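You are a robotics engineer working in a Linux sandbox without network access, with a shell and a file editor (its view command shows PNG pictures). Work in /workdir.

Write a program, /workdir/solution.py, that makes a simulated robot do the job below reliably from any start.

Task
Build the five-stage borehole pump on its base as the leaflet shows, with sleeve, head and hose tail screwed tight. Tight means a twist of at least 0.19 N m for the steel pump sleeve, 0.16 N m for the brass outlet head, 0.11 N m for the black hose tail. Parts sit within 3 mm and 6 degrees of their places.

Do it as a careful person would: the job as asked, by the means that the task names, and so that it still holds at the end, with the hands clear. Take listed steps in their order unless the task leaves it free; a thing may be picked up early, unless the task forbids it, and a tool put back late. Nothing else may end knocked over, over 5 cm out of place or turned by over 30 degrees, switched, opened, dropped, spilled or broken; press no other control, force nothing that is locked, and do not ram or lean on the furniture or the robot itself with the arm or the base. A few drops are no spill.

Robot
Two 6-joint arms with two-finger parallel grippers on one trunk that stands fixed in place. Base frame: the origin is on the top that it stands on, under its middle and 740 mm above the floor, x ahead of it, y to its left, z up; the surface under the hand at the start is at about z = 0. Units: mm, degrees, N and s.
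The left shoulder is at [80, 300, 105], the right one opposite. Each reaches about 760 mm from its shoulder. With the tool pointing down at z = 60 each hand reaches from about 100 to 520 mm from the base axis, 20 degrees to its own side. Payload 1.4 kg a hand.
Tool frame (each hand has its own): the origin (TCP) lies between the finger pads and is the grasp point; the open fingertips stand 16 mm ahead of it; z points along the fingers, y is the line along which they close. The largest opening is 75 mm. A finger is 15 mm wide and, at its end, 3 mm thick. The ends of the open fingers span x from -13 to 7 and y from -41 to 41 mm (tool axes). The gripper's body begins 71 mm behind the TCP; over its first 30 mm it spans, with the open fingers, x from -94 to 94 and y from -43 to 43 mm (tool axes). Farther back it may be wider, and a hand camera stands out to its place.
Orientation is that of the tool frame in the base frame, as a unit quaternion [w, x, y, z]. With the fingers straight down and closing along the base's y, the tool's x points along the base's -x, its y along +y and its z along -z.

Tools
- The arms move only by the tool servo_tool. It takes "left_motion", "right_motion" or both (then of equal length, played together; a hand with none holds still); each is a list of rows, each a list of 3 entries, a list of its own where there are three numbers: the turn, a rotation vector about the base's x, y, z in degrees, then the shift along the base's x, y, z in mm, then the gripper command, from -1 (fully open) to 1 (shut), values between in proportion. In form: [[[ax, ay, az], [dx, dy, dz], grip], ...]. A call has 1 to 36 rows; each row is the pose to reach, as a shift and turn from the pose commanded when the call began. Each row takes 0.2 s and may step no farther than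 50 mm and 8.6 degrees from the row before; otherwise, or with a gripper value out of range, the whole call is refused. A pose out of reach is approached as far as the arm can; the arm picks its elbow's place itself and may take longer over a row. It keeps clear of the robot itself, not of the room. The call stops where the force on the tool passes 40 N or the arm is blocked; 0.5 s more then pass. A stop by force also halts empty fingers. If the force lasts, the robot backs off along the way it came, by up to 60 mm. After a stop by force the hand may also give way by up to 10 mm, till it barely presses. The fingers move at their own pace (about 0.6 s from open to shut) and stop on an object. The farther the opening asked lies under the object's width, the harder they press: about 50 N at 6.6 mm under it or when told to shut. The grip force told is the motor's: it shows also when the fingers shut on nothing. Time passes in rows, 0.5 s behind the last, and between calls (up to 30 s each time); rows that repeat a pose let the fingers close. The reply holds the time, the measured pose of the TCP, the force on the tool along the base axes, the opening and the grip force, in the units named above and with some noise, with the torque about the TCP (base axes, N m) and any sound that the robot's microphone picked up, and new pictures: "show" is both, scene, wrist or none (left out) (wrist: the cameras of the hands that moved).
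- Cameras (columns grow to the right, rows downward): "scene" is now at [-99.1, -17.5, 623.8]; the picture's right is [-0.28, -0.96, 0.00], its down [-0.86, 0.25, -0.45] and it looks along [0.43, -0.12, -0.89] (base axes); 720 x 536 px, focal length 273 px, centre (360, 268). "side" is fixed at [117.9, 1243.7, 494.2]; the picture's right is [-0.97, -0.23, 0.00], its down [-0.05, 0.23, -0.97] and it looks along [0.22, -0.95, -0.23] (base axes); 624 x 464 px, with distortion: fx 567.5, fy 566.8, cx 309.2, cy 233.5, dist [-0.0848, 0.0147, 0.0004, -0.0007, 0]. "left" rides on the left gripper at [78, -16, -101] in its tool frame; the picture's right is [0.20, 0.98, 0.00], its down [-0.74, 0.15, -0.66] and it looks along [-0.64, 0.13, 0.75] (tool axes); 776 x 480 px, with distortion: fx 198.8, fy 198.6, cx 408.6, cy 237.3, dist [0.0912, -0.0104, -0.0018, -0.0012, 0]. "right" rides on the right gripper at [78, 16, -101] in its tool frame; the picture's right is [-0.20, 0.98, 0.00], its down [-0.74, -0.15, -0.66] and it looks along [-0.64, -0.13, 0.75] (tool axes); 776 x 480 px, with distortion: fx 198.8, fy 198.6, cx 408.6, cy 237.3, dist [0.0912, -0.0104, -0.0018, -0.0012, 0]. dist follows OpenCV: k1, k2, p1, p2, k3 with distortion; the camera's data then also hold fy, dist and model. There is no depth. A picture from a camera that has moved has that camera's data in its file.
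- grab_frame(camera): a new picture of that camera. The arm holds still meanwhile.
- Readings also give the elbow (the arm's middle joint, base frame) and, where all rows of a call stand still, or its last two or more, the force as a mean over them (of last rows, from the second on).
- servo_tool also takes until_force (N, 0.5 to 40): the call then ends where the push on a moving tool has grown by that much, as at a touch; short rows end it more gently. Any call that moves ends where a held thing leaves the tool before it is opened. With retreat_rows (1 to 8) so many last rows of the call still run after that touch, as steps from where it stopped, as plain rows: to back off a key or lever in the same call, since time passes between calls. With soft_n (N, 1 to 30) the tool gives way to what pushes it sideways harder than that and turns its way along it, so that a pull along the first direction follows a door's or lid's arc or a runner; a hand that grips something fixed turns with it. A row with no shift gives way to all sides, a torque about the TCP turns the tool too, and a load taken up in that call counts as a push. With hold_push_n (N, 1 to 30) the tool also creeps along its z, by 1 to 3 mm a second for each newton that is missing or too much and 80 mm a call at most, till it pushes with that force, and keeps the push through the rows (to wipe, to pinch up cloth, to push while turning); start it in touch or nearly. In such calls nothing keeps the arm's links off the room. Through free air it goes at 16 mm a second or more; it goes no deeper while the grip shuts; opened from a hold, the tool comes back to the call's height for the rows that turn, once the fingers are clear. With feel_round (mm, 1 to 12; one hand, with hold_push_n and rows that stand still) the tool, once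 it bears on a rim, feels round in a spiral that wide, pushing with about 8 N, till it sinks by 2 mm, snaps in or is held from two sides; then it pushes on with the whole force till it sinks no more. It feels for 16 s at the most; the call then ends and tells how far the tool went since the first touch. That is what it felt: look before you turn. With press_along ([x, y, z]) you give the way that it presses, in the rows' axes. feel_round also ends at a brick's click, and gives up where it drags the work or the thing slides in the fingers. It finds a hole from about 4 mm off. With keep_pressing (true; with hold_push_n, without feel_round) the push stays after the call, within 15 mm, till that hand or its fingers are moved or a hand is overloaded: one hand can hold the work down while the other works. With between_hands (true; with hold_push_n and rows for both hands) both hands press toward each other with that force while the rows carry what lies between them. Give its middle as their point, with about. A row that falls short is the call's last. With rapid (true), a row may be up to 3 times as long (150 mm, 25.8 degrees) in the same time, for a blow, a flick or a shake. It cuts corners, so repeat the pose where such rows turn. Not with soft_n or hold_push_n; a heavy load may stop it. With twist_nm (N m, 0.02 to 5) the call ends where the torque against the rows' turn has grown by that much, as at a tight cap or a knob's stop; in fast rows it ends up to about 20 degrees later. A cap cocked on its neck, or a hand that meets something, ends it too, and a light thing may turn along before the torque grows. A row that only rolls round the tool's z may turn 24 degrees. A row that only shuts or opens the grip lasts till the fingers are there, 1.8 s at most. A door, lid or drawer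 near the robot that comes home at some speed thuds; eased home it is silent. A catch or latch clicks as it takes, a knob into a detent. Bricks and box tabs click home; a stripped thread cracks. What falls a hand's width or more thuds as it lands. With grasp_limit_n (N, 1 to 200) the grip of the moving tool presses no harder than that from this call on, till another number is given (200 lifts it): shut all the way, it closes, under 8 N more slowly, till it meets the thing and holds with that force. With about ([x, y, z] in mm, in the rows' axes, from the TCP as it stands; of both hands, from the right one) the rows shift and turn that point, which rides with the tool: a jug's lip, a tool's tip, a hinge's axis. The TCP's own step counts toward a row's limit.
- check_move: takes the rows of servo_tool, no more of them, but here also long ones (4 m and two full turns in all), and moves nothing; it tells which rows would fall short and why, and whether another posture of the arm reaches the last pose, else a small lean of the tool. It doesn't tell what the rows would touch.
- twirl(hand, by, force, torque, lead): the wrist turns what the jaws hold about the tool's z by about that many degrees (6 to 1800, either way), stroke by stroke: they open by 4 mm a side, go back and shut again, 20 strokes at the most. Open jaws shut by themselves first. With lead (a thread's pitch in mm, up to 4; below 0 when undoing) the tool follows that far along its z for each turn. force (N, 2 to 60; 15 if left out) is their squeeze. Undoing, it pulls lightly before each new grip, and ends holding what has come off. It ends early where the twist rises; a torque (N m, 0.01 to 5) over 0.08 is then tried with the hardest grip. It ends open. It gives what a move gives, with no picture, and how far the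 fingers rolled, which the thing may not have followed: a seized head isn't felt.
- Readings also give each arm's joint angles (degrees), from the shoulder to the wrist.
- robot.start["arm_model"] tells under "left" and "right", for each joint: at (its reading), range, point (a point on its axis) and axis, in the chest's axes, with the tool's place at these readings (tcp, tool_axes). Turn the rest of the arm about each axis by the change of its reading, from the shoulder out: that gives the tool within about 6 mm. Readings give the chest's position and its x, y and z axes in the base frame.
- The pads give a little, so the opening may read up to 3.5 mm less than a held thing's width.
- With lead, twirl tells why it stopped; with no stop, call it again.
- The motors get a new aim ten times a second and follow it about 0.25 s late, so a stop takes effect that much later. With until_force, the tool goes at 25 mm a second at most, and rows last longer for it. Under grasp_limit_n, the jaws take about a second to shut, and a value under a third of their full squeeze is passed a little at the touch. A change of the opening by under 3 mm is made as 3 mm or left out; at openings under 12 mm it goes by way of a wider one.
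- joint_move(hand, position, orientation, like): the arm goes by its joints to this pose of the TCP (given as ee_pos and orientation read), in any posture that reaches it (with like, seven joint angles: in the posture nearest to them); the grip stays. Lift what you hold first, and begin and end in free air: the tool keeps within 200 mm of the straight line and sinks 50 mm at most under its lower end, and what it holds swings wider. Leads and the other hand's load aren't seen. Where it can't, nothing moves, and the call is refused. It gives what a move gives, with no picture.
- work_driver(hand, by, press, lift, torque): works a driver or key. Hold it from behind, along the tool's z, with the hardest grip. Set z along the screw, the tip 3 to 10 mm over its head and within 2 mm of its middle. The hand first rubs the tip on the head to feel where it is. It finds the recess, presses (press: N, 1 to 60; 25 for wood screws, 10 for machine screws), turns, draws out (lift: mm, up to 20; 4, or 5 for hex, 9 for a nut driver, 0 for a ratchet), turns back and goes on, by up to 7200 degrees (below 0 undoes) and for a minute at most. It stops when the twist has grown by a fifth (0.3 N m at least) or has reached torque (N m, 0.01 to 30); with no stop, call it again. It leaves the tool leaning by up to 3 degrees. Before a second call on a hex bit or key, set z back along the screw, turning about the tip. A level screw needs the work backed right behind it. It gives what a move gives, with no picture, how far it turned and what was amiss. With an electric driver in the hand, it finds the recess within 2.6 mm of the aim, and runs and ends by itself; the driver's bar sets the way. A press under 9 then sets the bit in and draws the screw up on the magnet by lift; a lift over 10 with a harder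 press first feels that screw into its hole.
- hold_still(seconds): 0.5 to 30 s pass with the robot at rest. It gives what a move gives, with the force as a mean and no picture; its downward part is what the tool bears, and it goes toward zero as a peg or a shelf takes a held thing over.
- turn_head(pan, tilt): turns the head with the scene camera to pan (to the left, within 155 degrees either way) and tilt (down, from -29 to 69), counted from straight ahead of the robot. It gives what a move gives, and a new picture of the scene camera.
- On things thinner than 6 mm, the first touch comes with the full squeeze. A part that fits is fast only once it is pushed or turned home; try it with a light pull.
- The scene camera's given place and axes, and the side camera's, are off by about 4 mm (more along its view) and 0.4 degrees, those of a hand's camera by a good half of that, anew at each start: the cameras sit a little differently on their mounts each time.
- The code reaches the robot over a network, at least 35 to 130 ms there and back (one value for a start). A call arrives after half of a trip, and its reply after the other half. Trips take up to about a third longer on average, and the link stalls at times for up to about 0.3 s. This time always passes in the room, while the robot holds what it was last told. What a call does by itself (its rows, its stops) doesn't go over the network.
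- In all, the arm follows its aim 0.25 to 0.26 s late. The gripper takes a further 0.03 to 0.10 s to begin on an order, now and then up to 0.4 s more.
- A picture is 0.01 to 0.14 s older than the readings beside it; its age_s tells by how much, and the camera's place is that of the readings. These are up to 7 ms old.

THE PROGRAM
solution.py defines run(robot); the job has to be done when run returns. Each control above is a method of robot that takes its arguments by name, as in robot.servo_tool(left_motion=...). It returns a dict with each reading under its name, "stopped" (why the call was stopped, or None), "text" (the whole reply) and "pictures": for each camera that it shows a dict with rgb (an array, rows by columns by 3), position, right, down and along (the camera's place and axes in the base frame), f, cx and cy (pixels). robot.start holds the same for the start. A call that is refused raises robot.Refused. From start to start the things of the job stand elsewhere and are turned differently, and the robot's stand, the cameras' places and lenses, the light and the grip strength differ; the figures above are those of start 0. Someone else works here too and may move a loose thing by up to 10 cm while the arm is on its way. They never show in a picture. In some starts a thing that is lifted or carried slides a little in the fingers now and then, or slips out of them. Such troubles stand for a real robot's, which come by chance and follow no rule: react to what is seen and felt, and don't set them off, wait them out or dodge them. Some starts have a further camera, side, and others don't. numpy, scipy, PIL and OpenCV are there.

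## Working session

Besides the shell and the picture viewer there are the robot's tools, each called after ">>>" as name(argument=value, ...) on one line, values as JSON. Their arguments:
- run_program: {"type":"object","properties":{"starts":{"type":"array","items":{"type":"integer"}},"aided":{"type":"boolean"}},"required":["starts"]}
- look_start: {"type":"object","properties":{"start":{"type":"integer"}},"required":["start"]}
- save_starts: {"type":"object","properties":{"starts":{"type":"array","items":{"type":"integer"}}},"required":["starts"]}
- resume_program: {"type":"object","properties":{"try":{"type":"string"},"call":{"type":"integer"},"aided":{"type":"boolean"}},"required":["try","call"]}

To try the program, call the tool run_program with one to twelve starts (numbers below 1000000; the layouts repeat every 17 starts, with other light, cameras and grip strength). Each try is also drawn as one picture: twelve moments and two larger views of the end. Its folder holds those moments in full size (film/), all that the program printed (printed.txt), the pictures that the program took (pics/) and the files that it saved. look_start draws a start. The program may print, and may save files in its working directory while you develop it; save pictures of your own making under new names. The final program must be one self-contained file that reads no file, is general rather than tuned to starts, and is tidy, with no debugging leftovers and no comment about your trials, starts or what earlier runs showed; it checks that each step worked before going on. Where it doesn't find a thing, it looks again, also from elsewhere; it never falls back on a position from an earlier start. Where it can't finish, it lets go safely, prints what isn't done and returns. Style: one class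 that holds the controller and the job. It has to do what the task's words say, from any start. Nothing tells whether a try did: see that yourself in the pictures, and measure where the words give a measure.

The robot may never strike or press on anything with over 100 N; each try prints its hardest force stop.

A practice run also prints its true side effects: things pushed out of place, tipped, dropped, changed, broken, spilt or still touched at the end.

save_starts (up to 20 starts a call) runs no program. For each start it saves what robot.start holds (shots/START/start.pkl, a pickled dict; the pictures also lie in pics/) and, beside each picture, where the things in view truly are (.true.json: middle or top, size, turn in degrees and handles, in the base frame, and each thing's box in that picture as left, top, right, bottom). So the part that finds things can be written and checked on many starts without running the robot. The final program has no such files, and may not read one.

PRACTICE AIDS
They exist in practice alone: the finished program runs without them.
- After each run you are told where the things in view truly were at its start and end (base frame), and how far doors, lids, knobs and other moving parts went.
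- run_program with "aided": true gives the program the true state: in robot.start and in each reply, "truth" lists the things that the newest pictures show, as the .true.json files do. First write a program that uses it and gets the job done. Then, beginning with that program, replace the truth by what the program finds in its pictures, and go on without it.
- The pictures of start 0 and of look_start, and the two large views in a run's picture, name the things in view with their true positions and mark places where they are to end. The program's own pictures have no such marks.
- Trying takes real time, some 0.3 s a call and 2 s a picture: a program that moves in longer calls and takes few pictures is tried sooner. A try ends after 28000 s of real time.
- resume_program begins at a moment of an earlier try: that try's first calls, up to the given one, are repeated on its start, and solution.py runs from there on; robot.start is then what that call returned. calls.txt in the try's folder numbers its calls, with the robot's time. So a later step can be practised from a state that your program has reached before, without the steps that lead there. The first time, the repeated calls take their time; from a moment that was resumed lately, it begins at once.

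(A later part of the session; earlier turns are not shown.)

```bash
cd /workdir; cat > dump.py <<'E'
import json,pickle,glob,numpy as np
for s in range(17):
    d=pickle.load(open(f'shots/{s}/start.pkl','rb'))
    th={}
    for f in glob.glob(f'shots/{s}/pics/*.true.json'):
        for t in json.load(open(f))['things']:
            th[(t['name'],tuple(t.get('centre',t.get('top'))))]=t
    print('START',s,d['left_ee_pos'],d['right_ee_pos'],d['head pan, tilt'],d['chest position'],list(d['pictures']), d['pictures']['scene']['position'],d['pictures']['scene']['f'],d['pictures']['left']['f'],d['pictures']['left']['rgb'].shape,d['pictures']['scene']['rgb'].shape)
    for k in sorted(th):
        t=th[k]; print('   ',k,t['size'],t['yaw'],t['tilt'],t['foot_top_z'], {a:b for a,b in t.items() if a not in('name','centre','size','yaw','tilt','foot_top_z','box')} or '')
d=pickle.load(open(f'shots/0/start.pkl','rb'))
print({k:v for k,v in d.items() if k!='pictures'})
E
python3 dump.py
```

```text
START 0 [398.1, 294.6, 117.2] [397.7, -293.7, 125.0] [-16.0, 63.3] [0.0, 0.0, 104.9] ['scene', 'right', 'left', 'side'] [-99.1 -17.5 623.8] 272.6 198.8 (480, 776, 3) (536, 720, 3)
    ('black hose tail', (215.0, -310.0, 23.0)) [43.0, 43.0, 46.0] -154.0 0 [0.0, 46.0] 
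    ('brass outlet head', (466.0, 57.0, 19.0)) [60.0, 60.0, 38.0] -85.0 0 [0.0, 38.0] 
    ('grey diffuser', (241.0, -212.0, 10.0)) [54.0, 54.0, 19.0] -24.0 0 [0.0, 19.0] 
    ('grey diffuser', (352.0, -476.0, 10.0)) [54.0, 54.0, 19.0] 175.0 0 [0.0, 19.0] 
    ('grey diffuser', (384.0, -138.0, 10.0)) [54.0, 54.0, 19.0] -103.0 0 [0.0, 19.0] 
    ('grey diffuser', (408.0, -392.0, 10.0)) [54.0, 54.0, 19.0] -75.0 0 [0.0, 19.0] 
    ('grey diffuser', (466.0, -256.0, 10.0)) [54.0, 54.0, 19.0] 17.0 0 [0.0, 19.0] 
    ('orange stage impeller', (299.0, 82.0, 9.0)) [41.0, 42.0, 19.0] -155.0 0 [0.0, 19.0] 
    ('orange stage impeller', (331.0, 183.0, 9.0)) [41.0, 42.0, 19.0] 170.0 0 [0.0, 19.0] 
    ('orange stage impeller', (370.0, 257.0, 9.0)) [41.0, 42.0, 19.0] 167.0 0 [0.0, 19.0] 
    ('orange stage impeller', (376.0, 111.0, 9.0)) [41.0, 42.0, 19.0] -81.0 0 [0.0, 19.0] 
    ('orange stage impeller', (477.0, -60.0, 9.0)) [41.0, 42.0, 19.0] 16.0 0 [0.0, 19.0] 
    ('red check valve', (322.0, -351.0, 13.0)) [26.0, 26.0, 26.0] -140.0 0 [0.0, 26.0] 
    ('steel pump sleeve', (240.0, -19.0, 30.0)) [60.0, 60.0, 127.0] -163.0 90 [0.0, 60.0] 
    ('strainer ring', (620.0, 354.0, 15.0)) [60.0, 60.0, 30.0] -159.0 0 [0.0, 30.0] 
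    ('white bearing spider', (515.0, 268.0, 6.0)) [54.0, 54.0, 12.0] -93.0 0 [0.0, 12.0] 
START 1 [396.8, 293.2, 113.2] [398.3, -293.7, 124.3] [5.9, 55.9] [-0.1, 0.1, 105.0] ['scene', 'right', 'left', 'side'] [-88.4   7.4 632.5] 338.0 198.8 (480, 776, 3) (536, 720, 3)
    ('black hose tail', (422.0, -280.0, 23.0)) [43.0, 43.0, 46.0] 93.0 0 [0.0, 46.0] 
    ('brass outlet head', (436.0, -198.0, 19.0)) [60.0, 60.0, 38.0] 67.0 0 [0.0, 38.0] 
    ('grey diffuser', (175.0, -23.0, 10.0)) [54.0, 54.0, 19.0] -11.0 0 [0.0, 19.0] 
    ('grey diffuser', (232.0, -266.0, 10.0)) [54.0, 54.0, 19.0] -111.0 0 [0.0, 19.0] 
    ('grey diffuser', (272.0, 20.0, 10.0)) [54.0, 54.0, 19.0] 105.0 0 [0.0, 19.0] 
    ('grey diffuser', (479.0, -51.0, 10.0)) [54.0, 54.0, 19.0] -15.0 0 [0.0, 19.0] 
    ('grey diffuser', (498.0, -317.0, 10.0)) [54.0, 54.0, 19.0] -125.0 0 [0.0, 19.0] 
    ('orange stage impeller', (302.0, -108.0, 9.0)) [41.0, 42.0, 19.0] 78.0 0 [0.0, 19.0] 
    ('orange stage impeller', (370.0, 104.0, 9.0)) [41.0, 42.0, 19.0] 154.0 0 [0.0, 19.0] 
    ('orange stage impeller', (484.0, 394.0, 9.0)) [41.0, 42.0, 19.0] 130.0 0 [0.0, 19.0] 
    ('orange stage impeller', (485.0, 35.0, 9.0)) [41.0, 42.0, 19.0] -45.0 0 [0.0, 19.0] 
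    ('orange stage impeller', (485.0, 123.0, 9.0)) [41.0, 42.0, 19.0] -124.0 0 [0.0, 19.0] 
    ('red check valve', (185.0, -118.0, 13.0)) [26.0, 26.0, 26.0] -46.0 0 [0.0, 26.0] 
    ('steel pump sleeve', (359.0, 363.0, 30.0)) [60.0, 60.0, 127.0] 35.0 90 [0.0, 60.0] 
    ('strainer ring', (464.0, 290.0, 15.0)) [60.0, 60.0, 30.0] -83.0 0 [0.0, 30.0] 
    ('white bearing spider', (354.0, 201.0, 6.0)) [54.0, 54.0, 12.0] -171.0 0 [0.0, 12.0] 
START 2 [398.1, 293.8, 117.0] [397.9, -293.9, 125.2] [-1.6, 55.4] [-0.1, -0.2, 104.9] ['scene', 'right', 'left', 'side'] [-87.7  -1.9 633.1] 359.7 198.8 (480, 776, 3) (536, 720, 3)
    ('black hose tail', (492.0, -233.0, 23.0)) [43.0, 43.0, 46.0] -129.0 0 [0.0, 46.0] 
    ('brass outlet head', (498.0, -126.0, 19.0)) [60.0, 60.0, 38.0] -112.0 0 [0.0, 38.0] 
    ('grey diffuser', (133.0, -34.0, 10.0)) [54.0, 54.0, 19.0] 129.0 0 [0.0, 19.0] 
    ('grey diffuser', (220.0, 22.0, 10.0)) [54.0, 54.0, 19.0] 4.0 0 [0.0, 19.0] 
    ('grey diffuser', (269.0, -322.0, 10.0)) [54.0, 54.0, 19.0] -27.0 0 [0.0, 19.0] 
    ('grey diffuser', (401.0, -176.0, 10.0)) [54.0, 54.0, 19.0] -44.0 0 [0.0, 19.0] 
    ('grey diffuser', (467.0, -441.0, 10.0)) [54.0, 54.0, 19.0] -140.0 0 [0.0, 19.0] 
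    ('orange stage impeller', (165.0, 228.0, 9.0)) [41.0, 42.0, 19.0] -177.0 0 [0.0, 19.0] 
    ('orange stage impeller', (239.0, 161.0, 9.0)) [41.0, 42.0, 19.0] -136.0 0 [0.0, 19.0] 
    ('orange stage impeller', (291.0, 51.0, 9.0)) [41.0, 42.0, 19.0] 86.0 0 [0.0, 19.0] 
    ('orange stage impeller', (355.0, 341.0, 9.0)) [41.0, 42.0, 19.0] 2.0 0 [0.0, 19.0] 
    ('orange stage impeller', (447.0, 434.0, 9.0)) [41.0, 42.0, 19.0] -129.0 0 [0.0, 19.0] 
    ('red check valve', (345.0, -99.0, 13.0)) [26.0, 26.0, 26.0] 158.0 0 [0.0, 26.0] 
    ('steel pump sleeve', (456.0, 92.0, 30.0)) [60.0, 60.0, 127.0] 29.0 90 [0.0, 60.0] 
    ('strainer ring', (576.0, 360.0, 15.0)) [60.0, 60.0, 30.0] 161.0 0 [0.0, 30.0] 
    ('white bearing spider', (438.0, 235.0, 6.0)) [54.0, 54.0, 12.0] -152.0 0 [0.0, 12.0] 
START 3 [397.9, 294.3, 116.8] [398.2, -294.6, 124.5] [-0.3, 56.3] [-0.0, 0.0, 105.1] ['scene', 'right', 'left', 'side'] [-8.860e+01 -4.000e-01  6.319e+02] 300.0 198.8 (480, 776, 3) (536, 720, 3)
    ('black hose tail', (259.0, -405.0, 23.0)) [43.0, 43.0, 46.0] -79.0 0 [0.0, 46.0] 
    ('brass outlet head', (479.0, -89.0, 19.0)) [60.0, 60.0, 38.0] 168.0 0 [0.0, 38.0] 
    ('grey diffuser', (223.0, -110.0, 10.0)) [54.0, 54.0, 19.0] -56.0 0 [0.0, 19.0] 
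    ('grey diffuser', (384.0, -242.0, 10.0)) [54.0, 54.0, 19.0] -163.0 0 [0.0, 19.0] 
    ('grey diffuser', (480.0, -197.0, 10.0)) [54.0, 54.0, 19.0] 80.0 0 [0.0, 19.0] 
    ('grey diffuser', (482.0, -464.0, 10.0)) [54.0, 54.0, 19.0] 4.0 0 [0.0, 19.0] 
    ('grey diffuser', (510.0, -314.0, 10.0)) [54.0, 54.0, 19.0] -106.0 0 [0.0, 19.0] 
    ('orange stage impeller', (180.0, 3.0, 9.0)) [41.0, 42.0, 19.0] 101.0 0 [0.0, 19.0] 
    ('orange stage impeller', (274.0, 155.0, 9.0)) [41.0, 42.0, 19.0] -3.0 0 [0.0, 19.0] 
    ('orange stage impeller', (490.0, 65.0, 9.0)) [41.0, 42.0, 19.0] 157.0 0 [0.0, 19.0] 
    ('orange stage impeller', (515.0, 158.0, 9.0)) [41.0, 42.0, 19.0] 142.0 0 [0.0, 19.0] 
    ('orange stage impeller', (523.0, 239.0, 9.0)) [41.0, 42.0, 19.0] -172.0 0 [0.0, 19.0] 
    ('red check valve', (347.0, -316.0, 13.0)) [26.0, 26.0, 26.0] -41.0 0 [0.0, 26.0] 
    ('steel pump sleeve', (323.0, 277.0, 30.0)) [60.0, 60.0, 127.0] -140.0 90 [0.0, 60.0] 
    ('strainer ring', (345.0, 435.0, 15.0)) [60.0, 60.0, 30.0] -51.0 0 [0.0, 30.0] 
    ('white bearing spider', (620.0, 324.0, 6.0)) [54.0, 54.0, 12.0] 96.0 0 [0.0, 12.0] 
START 4 [397.7, 294.4, 116.7] [397.5, -294.1, 124.3] [-10.0, 49.9] [0.2, -0.0, 105.0] ['scene', 'right', 'left', 'side'] [-83.3 -13.5 640.3] 337.3 198.8 (480, 776, 3) (536, 720, 3)
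    ('black hose tail', (497.0, -464.0, 23.0)) [43.0, 43.0, 46.0] -48.0 0 [0.0, 46.0] 
    ('brass outlet head', (444.0, -318.0, 19.0)) [60.0, 60.0, 38.0] 27.0 0 [0.0, 38.0] 
    ('grey diffuser', (217.0, -202.0, 10.0)) [54.0, 54.0, 19.0] 84.0 0 [0.0, 19.0] 
    ('grey diffuser', (273.0, -349.0, 10.0)) [54.0, 54.0, 19.0] 25.0 0 [0.0, 19.0] 
    ('grey diffuser', (408.0, -475.0, 10.0)) [54.0, 54.0, 19.0] 143.0 0 [0.0, 19.0] 
    ('grey diffuser', (414.0, -220.0, 10.0)) [54.0, 54.0, 19.0] 155.0 0 [0.0, 19.0] 
    ('grey diffuser', (473.0, -93.0, 10.0)) [54.0, 54.0, 19.0] 120.0 0 [0.0, 19.0] 
    ('orange stage impeller', (180.0, 165.0, 9.0)) [41.0, 42.0, 19.0] 54.0 0 [0.0, 19.0] 
    ('orange stage impeller', (296.0, 116.0, 9.0)) [41.0, 42.0, 19.0] 118.0 0 [0.0, 19.0] 
    ('orange stage impeller', (374.0, 198.0, 9.0)) [41.0, 42.0, 19.0] -33.0 0 [0.0, 19.0] 
    ('orange stage impeller', (407.0, 126.0, 9.0)) [41.0, 42.0, 19.0] 164.0 0 [0.0, 19.0] 
    ('orange stage impeller', (578.0, 189.0, 9.0)) [41.0, 42.0, 19.0] -116.0 0 [0.0, 19.0] 
    ('red check valve', (162.0, -434.0, 13.0)) [26.0, 26.0, 26.0] 41.0 0 [0.0, 26.0] 
    ('steel pump sleeve', (398.0, 28.0, 64.0)) [60.0, 60.0, 127.0] -76.0 0 [0.0, 127.0] 
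    ('strainer ring', (409.0, 316.0, 15.0)) [60.0, 60.0, 30.0] -162.0 0 [0.0, 30.0] 
    ('white bearing spider', (285.0, -21.0, 6.0)) [54.0, 54.0, 12.0] -96.0 0 [0.0, 12.0] 
START 5 [398.0, 294.2, 106.5] [396.9, -294.8, 126.3] [-6.0, 62.3] [0.1, 0.0, 104.9] ['scene', 'right', 'left', 'side'] [-95.8  -6.7 624.8] 323.0 198.8 (480, 776, 3) (536, 720, 3)
    ('black hose tail', (168.0, -153.0, 23.0)) [43.0, 43.0, 46.0] -12.0 0 [0.0, 46.0] 
    ('brass outlet head', (453.0, 161.0, 19.0)) [60.0, 60.0, 38.0] 164.0 0 [0.0, 38.0] 
    ('grey diffuser', (253.0, -229.0, 10.0)) [54.0, 54.0, 19.0] -60.0 0 [0.0, 19.0] 
    ('grey diffuser', (279.0, -1.0, 10.0)) [54.0, 54.0, 19.0] -52.0 0 [0.0, 19.0] 
    ('grey diffuser', (358.0, -235.0, 10.0)) [54.0, 54.0, 19.0] -156.0 0 [0.0, 19.0] 
    ('grey diffuser', (393.0, -108.0, 10.0)) [54.0, 54.0, 19.0] -83.0 0 [0.0, 19.0] 
    ('grey diffuser', (464.0, -439.0, 10.0)) [54.0, 54.0, 19.0] 8.0 0 [0.0, 19.0] 
    ('orange stage impeller', (65.0, 126.0, 9.0)) [41.0, 42.0, 19.0] -40.0 0 [0.0, 19.0] 
    ('orange stage impeller', (211.0, 98.0, 9.0)) [41.0, 42.0, 19.0] -139.0 0 [0.0, 19.0] 
    ('orange stage impeller', (249.0, -130.0, 9.0)) [41.0, 42.0, 19.0] -7.0 0 [0.0, 19.0] 
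    ('orange stage impeller', (277.0, 180.0, 9.0)) [41.0, 42.0, 19.0] -39.0 0 [0.0, 19.0] 
    ('orange stage impeller', (360.0, 187.0, 9.0)) [41.0, 42.0, 19.0] -165.0 0 [0.0, 19.0] 
    ('red check valve', (483.0, -145.0, 13.0)) [26.0, 26.0, 26.0] -86.0 0 [0.0, 26.0] 
    ('steel pump sleeve', (463.0, 19.0, 30.0)) [60.0, 60.0, 127.0] 90.0 90 [0.0, 60.0] 
    ('strainer ring', (392.0, 376.0, 15.0)) [60.0, 60.0, 30.0] 9.0 0 [0.0, 30.0] 
    ('white bearing spider', (379.0, 73.0, 6.0)) [54.0, 54.0, 12.0] 6.0 0 [0.0, 12.0] 
START 6 [396.9, 294.4, 117.0] [397.2, -293.8, 124.8] [-0.3, 49.7] [0.1, 0.1, 105.2] ['scene', 'right', 'left', 'side'] [-8.190e+01 -4.000e-01  6.405e+02] 279.0 198.8 (480, 776, 3) (536, 720, 3)
    ('black hose tail', (457.0, -229.0, 23.0)) [43.0, 43.0, 46.0] 8.0 0 [0.0, 46.0] 
    ('brass outlet head', (345.0, -176.0, 19.0)) [60.0, 60.0, 38.0] -147.0 0 [0.0, 38.0] 
    ('grey diffuser', (142.0, -190.0, 10.0)) [54.0, 54.0, 19.0] 176.0 0 [0.0, 19.0] 
    ('grey diffuser', (207.0, -272.0, 10.0)) [54.0, 54.0, 19.0] 5.0 0 [0.0, 19.0] 
    ('grey diffuser', (247.0, -90.0, 10.0)) [54.0, 54.0, 19.0] -58.0 0 [0.0, 19.0] 
    ('grey diffuser', (332.0, -486.0, 10.0)) [54.0, 54.0, 19.0] 158.0 0 [0.0, 19.0] 
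    ('grey diffuser', (372.0, -285.0, 10.0)) [54.0, 54.0, 19.0] -152.0 0 [0.0, 19.0] 
    ('orange stage impeller', (322.0, 332.0, 9.0)) [41.0, 42.0, 19.0] 52.0 0 [0.0, 19.0] 
    ('orange stage impeller', (392.0, 275.0, 9.0)) [41.0, 42.0, 19.0] 174.0 0 [0.0, 19.0] 
    ('orange stage impeller', (425.0, 181.0, 9.0)) [41.0, 42.0, 19.0] 169.0 0 [0.0, 19.0] 
    ('orange stage impeller', (500.0, 8.0, 9.0)) [41.0, 42.0, 19.0] -127.0 0 [0.0, 19.0] 
    ('orange stage impeller', (519.0, -144.0, 9.0)) [41.0, 42.0, 19.0] 62.0 0 [0.0, 19.0] 
    ('red check valve', (325.0, -375.0, 13.0)) [26.0, 26.0, 26.0] -155.0 0 [0.0, 26.0] 
    ('steel pump sleeve', (163.0, 170.0, 30.0)) [60.0, 60.0, 127.0] -122.0 90 [0.0, 60.0] 
    ('strainer ring', (505.0, 234.0, 15.0)) [60.0, 60.0, 30.0] 92.0 0 [0.0, 30.0] 
    ('white bearing spider', (128.0, -40.0, 6.0)) [54.0, 54.0, 12.0] 113.0 0 [0.0, 12.0] 
START 7 [396.8, 293.8, 117.4] [396.9, -294.4, 124.8] [-7.7, 57.2] [0.0, 0.2, 105.0] ['scene', 'right', 'left', 'side'] [-90.1  -9.4 630.8] 338.7 198.8 (480, 776, 3) (536, 720, 3)
    ('black hose tail', (387.0, -464.0, 23.0)) [43.0, 43.0, 46.0] 124.0 0 [0.0, 46.0] 
    ('brass outlet head', (673.0, -295.0, 19.0)) [60.0, 60.0, 38.0] -102.0 0 [0.0, 38.0] 
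    ('grey diffuser', (194.0, -76.0, 10.0)) [54.0, 54.0, 19.0] 73.0 0 [0.0, 19.0] 
    ('grey diffuser', (205.0, 63.0, 10.0)) [54.0, 54.0, 19.0] 47.0 0 [0.0, 19.0] 
    ('grey diffuser', (207.0, -229.0, 10.0)) [54.0, 54.0, 19.0] -165.0 0 [0.0, 19.0] 
    ('grey diffuser', (333.0, -249.0, 10.0)) [54.0, 54.0, 19.0] 26.0 0 [0.0, 19.0] 
    ('grey diffuser', (426.0, -157.0, 10.0)) [54.0, 54.0, 19.0] -147.0 0 [0.0, 19.0] 
    ('orange stage impeller', (164.0, 181.0, 9.0)) [41.0, 42.0, 19.0] 42.0 0 [0.0, 19.0] 
    ('orange stage impeller', (332.0, 140.0, 9.0)) [41.0, 42.0, 19.0] 7.0 0 [0.0, 19.0] 
    ('orange stage impeller', (365.0, 60.0, 9.0)) [41.0, 42.0, 19.0] -170.0 0 [0.0, 19.0] 
    ('orange stage impeller', (370.0, 361.0, 9.0)) [41.0, 42.0, 19.0] -35.0 0 [0.0, 19.0] 
    ('orange stage impeller', (459.0, 177.0, 9.0)) [41.0, 42.0, 19.0] -86.0 0 [0.0, 19.0] 
    ('red check valve', (422.0, -310.0, 13.0)) [26.0, 26.0, 26.0] -142.0 0 [0.0, 26.0] 
    ('steel pump sleeve', (465.0, 19.0, 30.0)) [60.0, 60.0, 127.0] -69.0 90 [0.0, 60.0] 
    ('strainer ring', (365.0, 261.0, 15.0)) [60.0, 60.0, 30.0] -34.0 0 [0.0, 30.0] 
    ('white bearing spider', (196.0, 269.0, 6.0)) [54.0, 54.0, 12.0] 21.0 0 [0.0, 12.0] 
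START 8 [396.8, 293.9, 116.8] [398.3, -293.9, 124.6] [7.9, 62.5] [-0.1, 0.0, 104.9] ['scene', 'right', 'left', 'side'] [-96.3   8.9 624.6] 304.7 198.8 (480, 776, 3) (536, 720, 3)
    ('black hose tail', (472.0, -191.0, 23.0)) [43.0, 43.0, 46.0] 105.0 0 [0.0, 46.0] 
    ('brass outlet head', (465.0, -81.0, 19.0)) [60.0, 60.0, 38.0] 176.0 0 [0.0, 38.0] 
    ('grey diffuser', (198.0, 32.0, 10.0)) [54.0, 54.0, 19.0] 115.0 0 [0.0, 19.0] 
    ('grey diffuser', (237.0, -341.0, 10.0)) [54.0, 54.0, 19.0] 164.0 0 [0.0, 19.0] 
    ('grey diffuser', (242.0, 132.0, 10.0)) [54.0, 54.0, 19.0] 103.0 0 [0.0, 19.0] 
    ('grey diffuser', (345.0, -248.0, 10.0)) [54.0, 54.0, 19.0] 4.0 0 [0.0, 19.0] 
    ('grey diffuser', (439.0, -388.0, 10.0)) [54.0, 54.0, 19.0] 63.0 0 [0.0, 19.0] 
    ('orange stage impeller', (252.0, -112.0, 9.0)) [41.0, 42.0, 19.0] -167.0 0 [0.0, 19.0] 
    ('orange stage impeller', (292.0, 281.0, 9.0)) [41.0, 42.0, 19.0] -5.0 0 [0.0, 19.0] 
    ('orange stage impeller', (335.0, 215.0, 9.0)) [41.0, 42.0, 19.0] 107.0 0 [0.0, 19.0] 
    ('orange stage impeller', (342.0, -165.0, 9.0)) [41.0, 42.0, 19.0] -31.0 0 [0.0, 19.0] 
    ('orange stage impeller', (575.0, 315.0, 9.0)) [41.0, 42.0, 19.0] 64.0 0 [0.0, 19.0] 
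    ('red check valve', (539.0, -31.0, 13.0)) [26.0, 26.0, 26.0] 103.0 0 [0.0, 26.0] 
    ('steel pump sleeve', (418.0, 75.0, 30.0)) [60.0, 60.0, 127.0] -15.0 90 [0.0, 60.0] 
    ('strainer ring', (211.0, 340.0, 15.0)) [60.0, 60.0, 30.0] -90.0 0 [0.0, 30.0] 
    ('white bearing spider', (437.0, 226.0, 6.0)) [54.0, 54.0, 12.0] -87.0 0 [0.0, 12.0] 
START 9 [396.8, 293.7, 117.4] [398.3, -295.1, 125.1] [-6.5, 63.2] [-0.2, 0.1, 105.0] ['scene', 'right', 'left', 'side'] [-97.   -7.2 623.8] 308.8 198.8 (480, 776, 3) (536, 720, 3)
    ('black hose tail', (478.0, -330.0, 23.0)) [43.0, 43.0, 46.0] 11.0 0 [0.0, 46.0] 
    ('brass outlet head', (188.0, -254.0, 19.0)) [60.0, 60.0, 38.0] -101.0 0 [0.0, 38.0] 
    ('grey diffuser', (262.0, -165.0, 10.0)) [54.0, 54.0, 19.0] 61.0 0 [0.0, 19.0] 
    ('grey diffuser', (301.0, -307.0, 10.0)) [54.0, 54.0, 19.0] -82.0 0 [0.0, 19.0] 
    ('grey diffuser', (455.0, -160.0, 10.0)) [54.0, 54.0, 19.0] -43.0 0 [0.0, 19.0] 
    ('grey diffuser', (505.0, -441.0, 10.0)) [54.0, 54.0, 19.0] 35.0 0 [0.0, 19.0] 
    ('grey diffuser', (557.0, -349.0, 10.0)) [54.0, 54.0, 19.0] 153.0 0 [0.0, 19.0] 
    ('orange stage impeller', (274.0, 169.0, 9.0)) [41.0, 42.0, 19.0] 164.0 0 [0.0, 19.0] 
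    ('orange stage impeller', (310.0, 361.0, 9.0)) [41.0, 42.0, 19.0] 9.0 0 [0.0, 19.0] 
    ('orange stage impeller', (325.0, 275.0, 9.0)) [41.0, 42.0, 19.0] -96.0 0 [0.0, 19.0] 
    ('orange stage impeller', (477.0, -48.0, 9.0)) [41.0, 42.0, 19.0] -66.0 0 [0.0, 19.0] 
    ('orange stage impeller', (495.0, 91.0, 9.0)) [41.0, 42.0, 19.0] -87.0 0 [0.0, 19.0] 
    ('red check valve', (371.0, -261.0, 13.0)) [26.0, 26.0, 26.0] 129.0 0 [0.0, 26.0] 
    ('steel pump sleeve', (185.0, -8.0, 30.0)) [60.0, 60.0, 127.0] -44.0 90 [0.0, 60.0] 
    ('strainer ring', (618.0, 269.0, 15.0)) [60.0, 60.0, 30.0] -60.0 0 [0.0, 30.0] 
    ('white bearing spider', (452.0, 226.0, 6.0)) [54.0, 54.0, 12.0] 90.0 0 [0.0, 12.0] 
START 10 [394.6, 294.7, 119.7] [398.8, -294.7, 124.9] [5.3, 53.1] [-0.0, -0.1, 104.9] ['scene', 'right', 'left', 'side'] [-85.6   6.9 636. ] 309.1 198.8 (480, 776, 3) (536, 720, 3)
    ('black hose tail', (438.0, -273.0, 23.0)) [43.0, 43.0, 46.0] 122.0 0 [0.0, 46.0] 
    ('brass outlet head', (556.0, -321.0, 19.0)) [60.0, 60.0, 38.0] -81.0 0 [0.0, 38.0] 
    ('grey diffuser', (308.0, -234.0, 10.0)) [54.0, 54.0, 19.0] 123.0 0 [0.0, 19.0] 
    ('grey diffuser', (375.0, -97.0, 10.0)) [54.0, 54.0, 19.0] 55.0 0 [0.0, 19.0] 
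    ('grey diffuser', (468.0, 46.0, 10.0)) [54.0, 54.0, 19.0] 12.0 0 [0.0, 19.0] 
    ('grey diffuser', (475.0, 130.0, 10.0)) [54.0, 54.0, 19.0] -27.0 0 [0.0, 19.0] 
    ('grey diffuser', (502.0, -70.0, 10.0)) [54.0, 54.0, 19.0] -82.0 0 [0.0, 19.0] 
    ('orange stage impeller', (186.0, 212.0, 9.0)) [41.0, 42.0, 19.0] -156.0 0 [0.0, 19.0] 
    ('orange stage impeller', (194.0, -96.0, 9.0)) [41.0, 42.0, 19.0] -2.0 0 [0.0, 19.0] 
    ('orange stage impeller', (269.0, 282.0, 9.0)) [41.0, 42.0, 19.0] -29.0 0 [0.0, 19.0] 
    ('orange stage impeller', (291.0, 71.0, 9.0)) [41.0, 42.0, 19.0] -180.0 0 [0.0, 19.0] 
    ('orange stage impeller', (345.0, 168.0, 9.0)) [41.0, 42.0, 19.0] 151.0 0 [0.0, 19.0] 
    ('red check valve', (626.0, -147.0, 13.0)) [26.0, 26.0, 26.0] -6.0 0 [0.0, 26.0] 
    ('steel pump sleeve', (582.0, 451.0, 30.0)) [60.0, 60.0, 127.0] -86.0 90 [0.0, 60.0] 
    ('strainer ring', (432.0, 223.0, 15.0)) [60.0, 60.0, 30.0] 180.0 0 [0.0, 30.0] 
    ('white bearing spider', (408.0, 489.0, 6.0)) [54.0, 54.0, 12.0] -94.0 0 [0.0, 12.0] 
START 11 [397.7, 294.0, 117.0] [397.8, -294.9, 124.5] [-4.6, 56.9] [0.1, -0.0, 105.1] ['scene', 'right', 'left', 'side'] [-89.5  -5.6 631.1] 340.9 198.8 (480, 776, 3) (536, 720, 3)
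    ('black hose tail', (500.0, -144.0, 23.0)) [43.0, 43.0, 46.0] -62.0 0 [0.0, 46.0] 
    ('brass outlet head', (333.0, -285.0, 19.0)) [60.0, 60.0, 38.0] 140.0 0 [0.0, 38.0] 
    ('grey diffuser', (196.0, -305.0, 10.0)) [54.0, 54.0, 19.0] -163.0 0 [0.0, 19.0] 
    ('grey diffuser', (249.0, -76.0, 10.0)) [54.0, 54.0, 19.0] 179.0 0 [0.0, 19.0] 
    ('grey diffuser', (363.0, -165.0, 10.0)) [54.0, 54.0, 19.0] -115.0 0 [0.0, 19.0] 
    ('grey diffuser', (467.0, -435.0, 10.0)) [54.0, 54.0, 19.0] -157.0 0 [0.0, 19.0] 
    ('grey diffuser', (521.0, -350.0, 10.0)) [54.0, 54.0, 19.0] 84.0 0 [0.0, 19.0] 
    ('orange stage impeller', (156.0, 13.0, 9.0)) [41.0, 42.0, 19.0] -5.0 0 [0.0, 19.0] 
    ('orange stage impeller', (220.0, 149.0, 9.0)) [41.0, 42.0, 19.0] 12.0 0 [0.0, 19.0] 
    ('orange stage impeller', (270.0, 297.0, 9.0)) [41.0, 42.0, 19.0] -92.0 0 [0.0, 19.0] 
    ('orange stage impeller', (392.0, 164.0, 9.0)) [41.0, 42.0, 19.0] 18.0 0 [0.0, 19.0] 
    ('orange stage impeller', (590.0, 291.0, 9.0)) [41.0, 42.0, 19.0] 19.0 0 [0.0, 19.0] 
    ('red check valve', (145.0, -129.0, 13.0)) [26.0, 26.0, 26.0] 0.0 0 [0.0, 26.0] 
    ('steel pump sleeve', (438.0, 312.0, 30.0)) [60.0, 60.0, 127.0] 124.0 90 [0.0, 60.0] 
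    ('strainer ring', (488.0, 121.0, 15.0)) [60.0, 60.0, 30.0] -11.0 0 [0.0, 30.0] 
    ('white bearing spider', (291.0, 64.0, 6.0)) [54.0, 54.0, 12.0] 34.0 0 [0.0, 12.0] 
START 12 [397.4, 292.9, 117.0] [397.8, -293.6, 124.5] [6.3, 60.7] [0.1, -0.0, 105.0] ['scene', 'right', 'left', 'side'] [-94.    7.3 626.6] 287.4 198.8 (480, 776, 3) (536, 720, 3)
    ('black hose tail', (283.0, -258.0, 23.0)) [43.0, 43.0, 46.0] 69.0 0 [0.0, 46.0] 
    ('brass outlet head', (284.0, -69.0, 19.0)) [60.0, 60.0, 38.0] 103.0 0 [0.0, 38.0] 
    ('grey diffuser', (226.0, -170.0, 10.0)) [54.0, 54.0, 19.0] -175.0 0 [0.0, 19.0] 
    ('grey diffuser', (239.0, 23.0, 10.0)) [54.0, 54.0, 19.0] 88.0 0 [0.0, 19.0] 
    ('grey diffuser', (251.0, -359.0, 10.0)) [54.0, 54.0, 19.0] 104.0 0 [0.0, 19.0] 
    ('grey diffuser', (334.0, -373.0, 10.0)) [54.0, 54.0, 19.0] 20.0 0 [0.0, 19.0] 
    ('grey diffuser', (430.0, -120.0, 10.0)) [54.0, 54.0, 19.0] -35.0 0 [0.0, 19.0] 
    ('orange stage impeller', (75.0, 148.0, 9.0)) [41.0, 42.0, 19.0] 161.0 0 [0.0, 19.0] 
    ('orange stage impeller', (223.0, 126.0, 9.0)) [41.0, 42.0, 19.0] -43.0 0 [0.0, 19.0] 
    ('orange stage impeller', (310.0, 267.0, 9.0)) [41.0, 42.0, 19.0] -20.0 0 [0.0, 19.0] 
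    ('orange stage impeller', (317.0, 91.0, 9.0)) [41.0, 42.0, 19.0] -126.0 0 [0.0, 19.0] 
    ('orange stage impeller', (587.0, 333.0, 9.0)) [41.0, 42.0, 19.0] -87.0 0 [0.0, 19.0] 
    ('red check valve', (559.0, -280.0, 13.0)) [26.0, 26.0, 26.0] -30.0 0 [0.0, 26.0] 
    ('steel pump sleeve', (198.0, 365.0, 30.0)) [60.0, 60.0, 127.0] 145.0 90 [0.0, 60.0] 
    ('strainer ring', (474.0, 415.0, 15.0)) [60.0, 60.0, 30.0] -58.0 0 [0.0, 30.0] 
    ('white bearing spider', (400.0, 294.0, 6.0)) [54.0, 54.0, 12.0] 17.0 0 [0.0, 12.0] 
START 13 [397.7, 294.1, 117.5] [397.7, -293.9, 124.6] [-1.1, 58.8] [0.1, 0.1, 104.9] ['scene', 'right', 'left', 'side'] [-91.3  -1.3 628.9] 357.1 198.8 (480, 776, 3) (536, 720, 3)
    ('black hose tail', (340.0, -421.0, 23.0)) [43.0, 43.0, 46.0] -91.0 0 [0.0, 46.0] 
    ('brass outlet head', (154.0, -28.0, 19.0)) [60.0, 60.0, 38.0] 59.0 0 [0.0, 38.0] 
    ('grey diffuser', (195.0, -304.0, 10.0)) [54.0, 54.0, 19.0] -157.0 0 [0.0, 19.0] 
    ('grey diffuser', (366.0, -206.0, 10.0)) [54.0, 54.0, 19.0] -85.0 0 [0.0, 19.0] 
    ('grey diffuser', (463.0, -117.0, 10.0)) [54.0, 54.0, 19.0] 111.0 0 [0.0, 19.0] 
    ('grey diffuser', (470.0, -413.0, 10.0)) [54.0, 54.0, 19.0] -14.0 0 [0.0, 19.0] 
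    ('grey diffuser', (529.0, -272.0, 10.0)) [54.0, 54.0, 19.0] 118.0 0 [0.0, 19.0] 
    ('orange stage impeller', (179.0, 251.0, 9.0)) [41.0, 42.0, 19.0] -101.0 0 [0.0, 19.0] 
    ('orange stage impeller', (281.0, -84.0, 9.0)) [41.0, 42.0, 19.0] -81.0 0 [0.0, 19.0] 
    ('orange stage impeller', (289.0, 49.0, 9.0)) [41.0, 42.0, 19.0] -142.0 0 [0.0, 19.0] 
    ('orange stage impeller', (326.0, 138.0, 9.0)) [41.0, 42.0, 19.0] -67.0 0 [0.0, 19.0] 
    ('orange stage impeller', (333.0, 430.0, 9.0)) [41.0, 42.0, 19.0] -9.0 0 [0.0, 19.0] 
    ('red check valve', (374.0, -100.0, 13.0)) [26.0, 26.0, 26.0] 115.0 0 [0.0, 26.0] 
    ('steel pump sleeve', (135.0, 89.0, 30.0)) [60.0, 60.0, 127.0] 33.0 90 [0.0, 60.0] 
    ('strainer ring', (556.0, 288.0, 15.0)) [60.0, 60.0, 30.0] 163.0 0 [0.0, 30.0] 
    ('white bearing spider', (456.0, 150.0, 6.0)) [54.0, 54.0, 12.0] 7.0 0 [0.0, 12.0] 
START 14 [397.1, 293.7, 108.2] [397.9, -294.3, 125.1] [1.5, 49.8] [0.1, -0.2, 105.0] ['scene', 'right', 'left', 'side'] [-82.1   2.1 640.4] 268.9 198.8 (480, 776, 3) (536, 720, 3)
    ('black hose tail', (586.0, -323.0, 23.0)) [43.0, 43.0, 46.0] 129.0 0 [0.0, 46.0] 
    ('brass outlet head', (338.0, -427.0, 19.0)) [60.0, 60.0, 38.0] 43.0 0 [0.0, 38.0] 
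    ('grey diffuser', (201.0, -158.0, 10.0)) [54.0, 54.0, 19.0] -100.0 0 [0.0, 19.0] 
    ('grey diffuser', (234.0, 86.0, 10.0)) [54.0, 54.0, 19.0] -146.0 0 [0.0, 19.0] 
    ('grey diffuser', (362.0, -322.0, 10.0)) [54.0, 54.0, 19.0] -85.0 0 [0.0, 19.0] 
    ('grey diffuser', (364.0, -203.0, 10.0)) [54.0, 54.0, 19.0] -123.0 0 [0.0, 19.0] 
    ('grey diffuser', (403.0, -106.0, 10.0)) [54.0, 54.0, 19.0] 69.0 0 [0.0, 19.0] 
    ('orange stage impeller', (211.0, 325.0, 9.0)) [41.0, 42.0, 19.0] -129.0 0 [0.0, 19.0] 
    ('orange stage impeller', (240.0, 195.0, 9.0)) [41.0, 42.0, 19.0] 11.0 0 [0.0, 19.0] 
    ('orange stage impeller', (295.0, 309.0, 9.0)) [41.0, 42.0, 19.0] 132.0 0 [0.0, 19.0] 
    ('orange stage impeller', (381.0, 290.0, 9.0)) [41.0, 42.0, 19.0] 156.0 0 [0.0, 19.0] 
    ('orange stage impeller', (501.0, 333.0, 9.0)) [41.0, 42.0, 19.0] -77.0 0 [0.0, 19.0] 
    ('red check valve', (436.0, 53.0, 13.0)) [26.0, 26.0, 26.0] -134.0 0 [0.0, 26.0] 
    ('steel pump sleeve', (229.0, -48.0, 30.0)) [60.0, 60.0, 127.0] 166.0 90 [0.0, 60.0] 
    ('strainer ring', (457.0, 166.0, 15.0)) [60.0, 60.0, 30.0] 90.0 0 [0.0, 30.0] 
    ('white bearing spider', (590.0, 279.0, 6.0)) [54.0, 54.0, 12.0] 169.0 0 [0.0, 12.0] 
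START 15 [395.2, 294.1, 119.7] [397.5, -294.4, 125.1] [-26.8, 56.5] [-0.0, 0.1, 105.1] ['scene', 'right', 'left', 'side'] [-96.5 -32.  631.6] 315.9 198.8 (480, 776, 3) (536, 720, 3)
    ('black hose tail', (341.0, -304.0, 23.0)) [43.0, 43.0, 46.0] -75.0 0 [0.0, 46.0] 
    ('brass outlet head', (342.0, -488.0, 19.0)) [60.0, 60.0, 38.0] -75.0 0 [0.0, 38.0] 
    ('grey diffuser', (142.0, -442.0, 10.0)) [54.0, 54.0, 19.0] 149.0 0 [0.0, 19.0] 
    ('grey diffuser', (244.0, -159.0, 10.0)) [54.0, 54.0, 19.0] 33.0 0 [0.0, 19.0] 
    ('grey diffuser', (422.0, -583.0, 10.0)) [54.0, 54.0, 19.0] -37.0 0 [0.0, 19.0] 
    ('grey diffuser', (485.0, -396.0, 10.0)) [54.0, 54.0, 19.0] -70.0 0 [0.0, 19.0] 
    ('grey diffuser', (536.0, -574.0, 10.0)) [54.0, 54.0, 19.0] 166.0 0 [0.0, 19.0] 
    ('orange stage impeller', (132.0, 35.0, 9.0)) [41.0, 42.0, 19.0] 91.0 0 [0.0, 19.0] 
    ('orange stage impeller', (267.0, -319.0, 9.0)) [41.0, 42.0, 19.0] -136.0 0 [0.0, 19.0] 
    ('orange stage impeller', (282.0, 196.0, 9.0)) [41.0, 42.0, 19.0] 58.0 0 [0.0, 19.0] 
    ('orange stage impeller', (458.0, -282.0, 9.0)) [41.0, 42.0, 19.0] -3.0 0 [0.0, 19.0] 
    ('orange stage impeller', (617.0, 96.0, 9.0)) [41.0, 42.0, 19.0] -175.0 0 [0.0, 19.0] 
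    ('red check valve', (412.0, -380.0, 13.0)) [26.0, 26.0, 26.0] 158.0 0 [0.0, 26.0] 
    ('steel pump sleeve', (456.0, -98.0, 30.0)) [60.0, 60.0, 127.0] -133.0 90 [0.0, 60.0] 
    ('strainer ring', (427.0, 145.0, 15.0)) [60.0, 60.0, 30.0] -122.0 0 [0.0, 30.0] 
    ('white bearing spider', (319.0, 19.0, 6.0)) [54.0, 54.0, 12.0] -170.0 0 [0.0, 12.0] 
START 16 [397.9, 293.5, 117.7] [398.0, -294.8, 124.9] [-14.5, 62.7] [0.1, 0.0, 104.9] ['scene', 'right', 'left', 'side'] [-98.1 -16.1 624.3] 356.2 198.8 (480, 776, 3) (536, 720, 3)
    ('black hose tail', (491.0, -273.0, 23.0)) [43.0, 43.0, 46.0] -111.0 0 [0.0, 46.0] 
    ('brass outlet head', (308.0, -542.0, 19.0)) [60.0, 60.0, 38.0] -176.0 0 [0.0, 38.0] 
    ('grey diffuser', (172.0, -177.0, 10.0)) [54.0, 54.0, 19.0] -89.0 0 [0.0, 19.0] 
    ('grey diffuser', (180.0, -23.0, 10.0)) [54.0, 54.0, 19.0] 135.0 0 [0.0, 19.0] 
    ('grey diffuser', (213.0, -371.0, 10.0)) [54.0, 54.0, 19.0] -88.0 0 [0.0, 19.0] 
    ('grey diffuser', (375.0, -338.0, 10.0)) [54.0, 54.0, 19.0] 176.0 0 [0.0, 19.0] 
    ('grey diffuser', (399.0, -28.0, 10.0)) [54.0, 54.0, 19.0] -41.0 0 [0.0, 19.0] 
    ('orange stage impeller', (275.0, -96.0, 9.0)) [41.0, 42.0, 19.0] -171.0 0 [0.0, 19.0] 
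    ('orange stage impeller', (297.0, -213.0, 9.0)) [41.0, 42.0, 19.0] 79.0 0 [0.0, 19.0] 
    ('orange stage impeller', (320.0, 3.0, 9.0)) [41.0, 42.0, 19.0] 88.0 0 [0.0, 19.0] 
    ('orange stage impeller', (336.0, 116.0, 9.0)) [41.0, 42.0, 19.0] -126.0 0 [0.0, 19.0] 
    ('orange stage impeller', (493.0, -39.0, 9.0)) [41.0, 42.0, 19.0] -72.0 0 [0.0, 19.0] 
    ('red check valve', (445.0, -123.0, 13.0)) [26.0, 26.0, 26.0] -34.0 0 [0.0, 26.0] 
    ('steel pump sleeve', (481.0, 130.0, 30.0)) [60.0, 60.0, 127.0] 121.0 90 [0.0, 60.0] 
    ('strainer ring', (482.0, 264.0, 15.0)) [60.0, 60.0, 30.0] 19.0 0 [0.0, 30.0] 
    ('white bearing spider', (108.0, 85.0, 6.0)) [54.0, 54.0, 12.0] -9.0 0 [0.0, 12.0] 
{'stopped': None, 'text': 'clock: 0.0\nleft_ee_pos: [398.1, 294.6, 117.2]\nleft_orientation: [-0.001, -0.001, 1.0, -0.005]\nleft_force: [-1.0, 0.1, -0.1]\nleft_moment: [0.02, -0.02, -0.01]\nleft_opening: 75.0\nleft_finger_force: 0.1\nleft_joint angles: [0.5, 24.7, 0.0, 76.2, 79.2, 89.4, 0.7]\nleft_elbow: [189.9, 299.0, 344.8]\nright_ee_pos: [397.7, -293.7, 125.0]\nright_orientation: [-0.005, 0.002, 1.0, 0.007]\nright_force: [-0.2, -1.0, -0.8]\nright_moment: [-0.01, -0.01, -0.02]\nright_opening: 75.0\nright_finger_force: 0.1\nright_joint angles: [0.5, 25.3, 0.0, 73.6, 81.7, 89.2, 0.8]\nright_elbow: [192.9, -299.0, 343.9]\nchest position: [0.0, 0.0, 104.9]\nchest axes: [[1.0, 0.0, 0.0], [0.0, 1.0, 0.0], [0.0, 0.0, 1.0]]\nhead pan, tilt: [-16.0, 63.3]', 'clock': 0.0, 'left_ee_pos': [398.1, 294.6, 117.2], 'left_orientation': [-0.001, -0.001, 1.0, -0.005], 'left_force': [-1.0, 0.1, -0.1], 'left_moment': [0.02, -0.02, -0.01], 'left_opening': 75.0, 'left_finger_force': 0.1, 'left_joint angles': [0.5, 24.7, 0.0, 76.2, 79.2, 89.4, 0.7], 'left_elbow': [189.9, 299.0, 344.8], 'right_ee_pos':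 [397.7, -293.7, 125.0], 'right_orientation': [-0.005, 0.002, 1.0, 0.007], 'right_force': [-0.2, -1.0, -0.8], 'right_moment': [-0.01, -0.01, -0.02], 'right_opening': 75.0, 'right_finger_force': 0.1, 'right_joint angles': [0.5, 25.3, 0.0, 73.6, 81.7, 89.2, 0.8], 'right_elbow': [192.9, -299.0, 343.9], 'chest position': [0.0, 0.0, 104.9], 'chest axes': [[1.0, 0.0, 0.0], [0.0, 1.0, 0.0], [0.0, 0.0, 1.0]], 'head pan, tilt': [-16.0, 63.3], 'arm_model': {'left': {'at': [0.55, 24.71, 0.0, 76.19, 79.2, 89.39, 0.66], 'range': [[-148.0, 173.0], [-88.0, 118.0], [0.0, 0.0], [2.0, 175.0], [-88.0, 88.0], [2.0, 178.0], [-118.0, 118.0]], 'point': [[60.0, 300.0, -40.9], [80.0, 299.8, 0.0], [80.0, 299.8, 0.0], [190.4, 298.7, 239.9], [442.3, 296.3, 252.5], [481.6, 296.0, 178.4], [442.1, 296.0, 143.2]], 'axis': [[0.0, 0.0, -1.0], [0.0095, 1.0, 0.0], [0.0, 0.0, 0.0], [0.0095, 1.0, 0.0], [0.0095, 1.0, 0.0], [1.0, -0.0095, -0.0017], [0.0018, 0.0106, 0.9999]], 'slides': [False, False, False, False, False, False, False], 'tcp': [397.9, 294.5, 12.2], 'tool_axes': [[-1.0, -0.002, 0.0018], [-0.002, 0.9999, -0.0106], [-0.0018, -0.0106, -0.9999]]}, 'right': {'at': [0.54, 25.34, 0.0, 73.62, 81.66, 89.19, 0.79], 'range': [[-148.0, 173.0], [-88.0, 118.0], [0.0, 0.0], [2.0, 175.0], [-88.0, 88.0], [2.0, 178.0], [-118.0, 118.0]], 'point': [[60.0, -300.0, -40.9], [80.0, -299.8, 0.0], [80.0, -299.8, 0.0], [193.0, -298.7, 238.6], [444.3, -296.3, 259.7], [483.0, -296.0, 185.3], [443.1, -295.9, 150.4]], 'axis': [[0.0, 0.0, 1.0], [-0.0095, 1.0, 0.0], [0.0, 0.0, 0.0], [-0.0095, 1.0, 0.0], [-0.0095, 1.0, 0.0], [-0.9999, -0.0095, 0.0108], [-0.011, 0.014, -0.9998]], 'slides': [False, False, False, False, False, False, False], 'tcp': [397.7, -293.8, 20.0], 'tool_axes': [[-0.9999, 0.0042, 0.011], [0.0044, 0.9999, 0.014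], [-0.011, 0.014, -0.9998]]}}}
```

```bash
cd /workdir; python3 -c "
import cv2,numpy as np
a=cv2.imread('shots/2/pics/000_scene.png');print(a.shape)
cv2.imwrite('pics/a.png',cv2.resize(a[0:330,150:600],None,fx=3.5,fy=3.5,interpolation=cv2.INTER_CUBIC))
"
```

```text
(536, 720, 3)
```

View /workdir/pics/a.png

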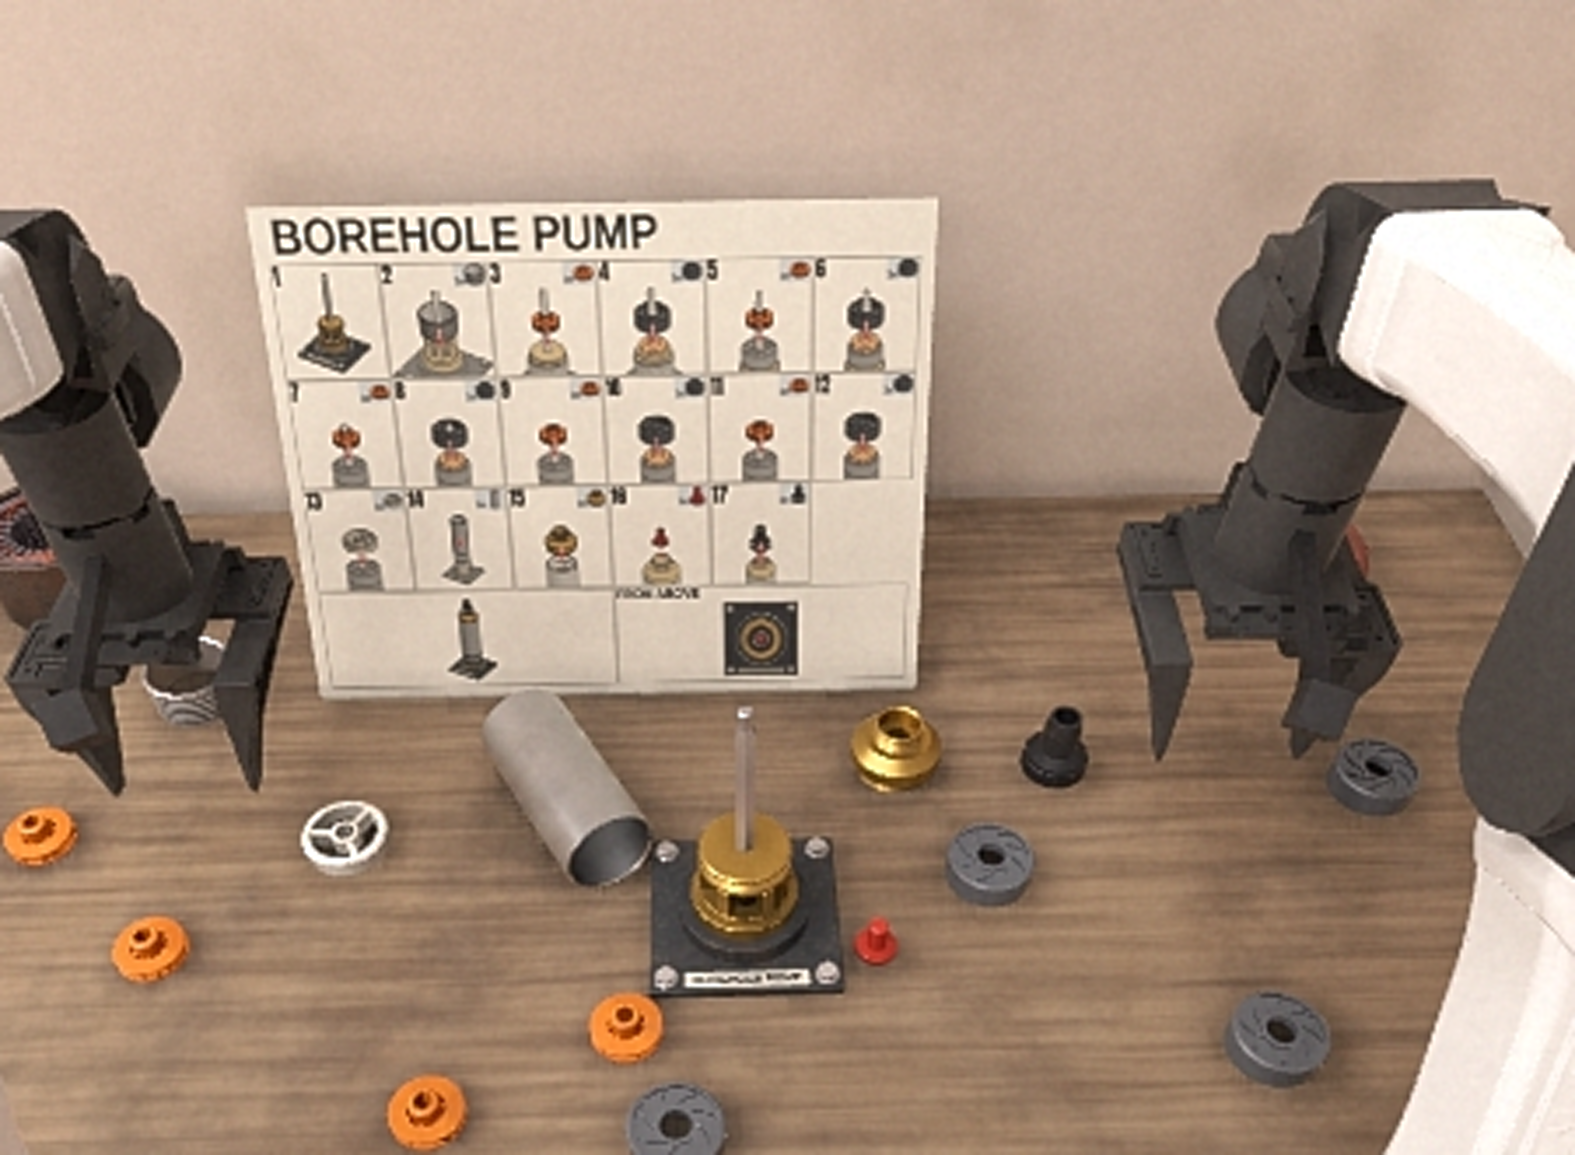

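>>> look_start(start=4)

```text
clock: 0.0
left_ee_pos: [397.7, 294.4, 116.7]
left_orientation: [-0.001, -0.002, 1.0, -0.006]
left_force: [-0.3, -0.5, 0.3]
left_moment: [-0.01, 0.03, 0.02]
left_opening: 74.9
left_finger_force: 0.1
left_joint angles: [0.5, 24.6, 0.0, 76.4, 79.0, 89.3, 0.8]
left_elbow: [189.9, 299.0, 345.1]
right_ee_pos: [397.5, -294.1, 124.3]
right_orientation: [-0.006, 0.002, 1.0, 0.006]
right_force: [-0.5, -0.1, 0.1]
right_moment: [-0.01, -0.02, -0.03]
right_opening: 74.9
right_finger_force: 0.0
right_joint angles: [0.5, 25.4, 0.0, 73.7, 81.6, 89.2, 0.9]
right_elbow: [192.8, -299.0, 343.9]
chest position: [0.2, -0.0, 105.0]
chest axes: [[1.0, 0.0, 0.0], [0.0, 1.0, 0.0], [0.0, 0.0, 1.0]]
head pan, tilt: [-10.0, 49.9]
pictures: runs/002_start4/pics/000_scene.png, runs/002_start4/pics/000_right.png, runs/002_start4/pics/000_left.png, runs/002_start4/pics/000_side.png
```

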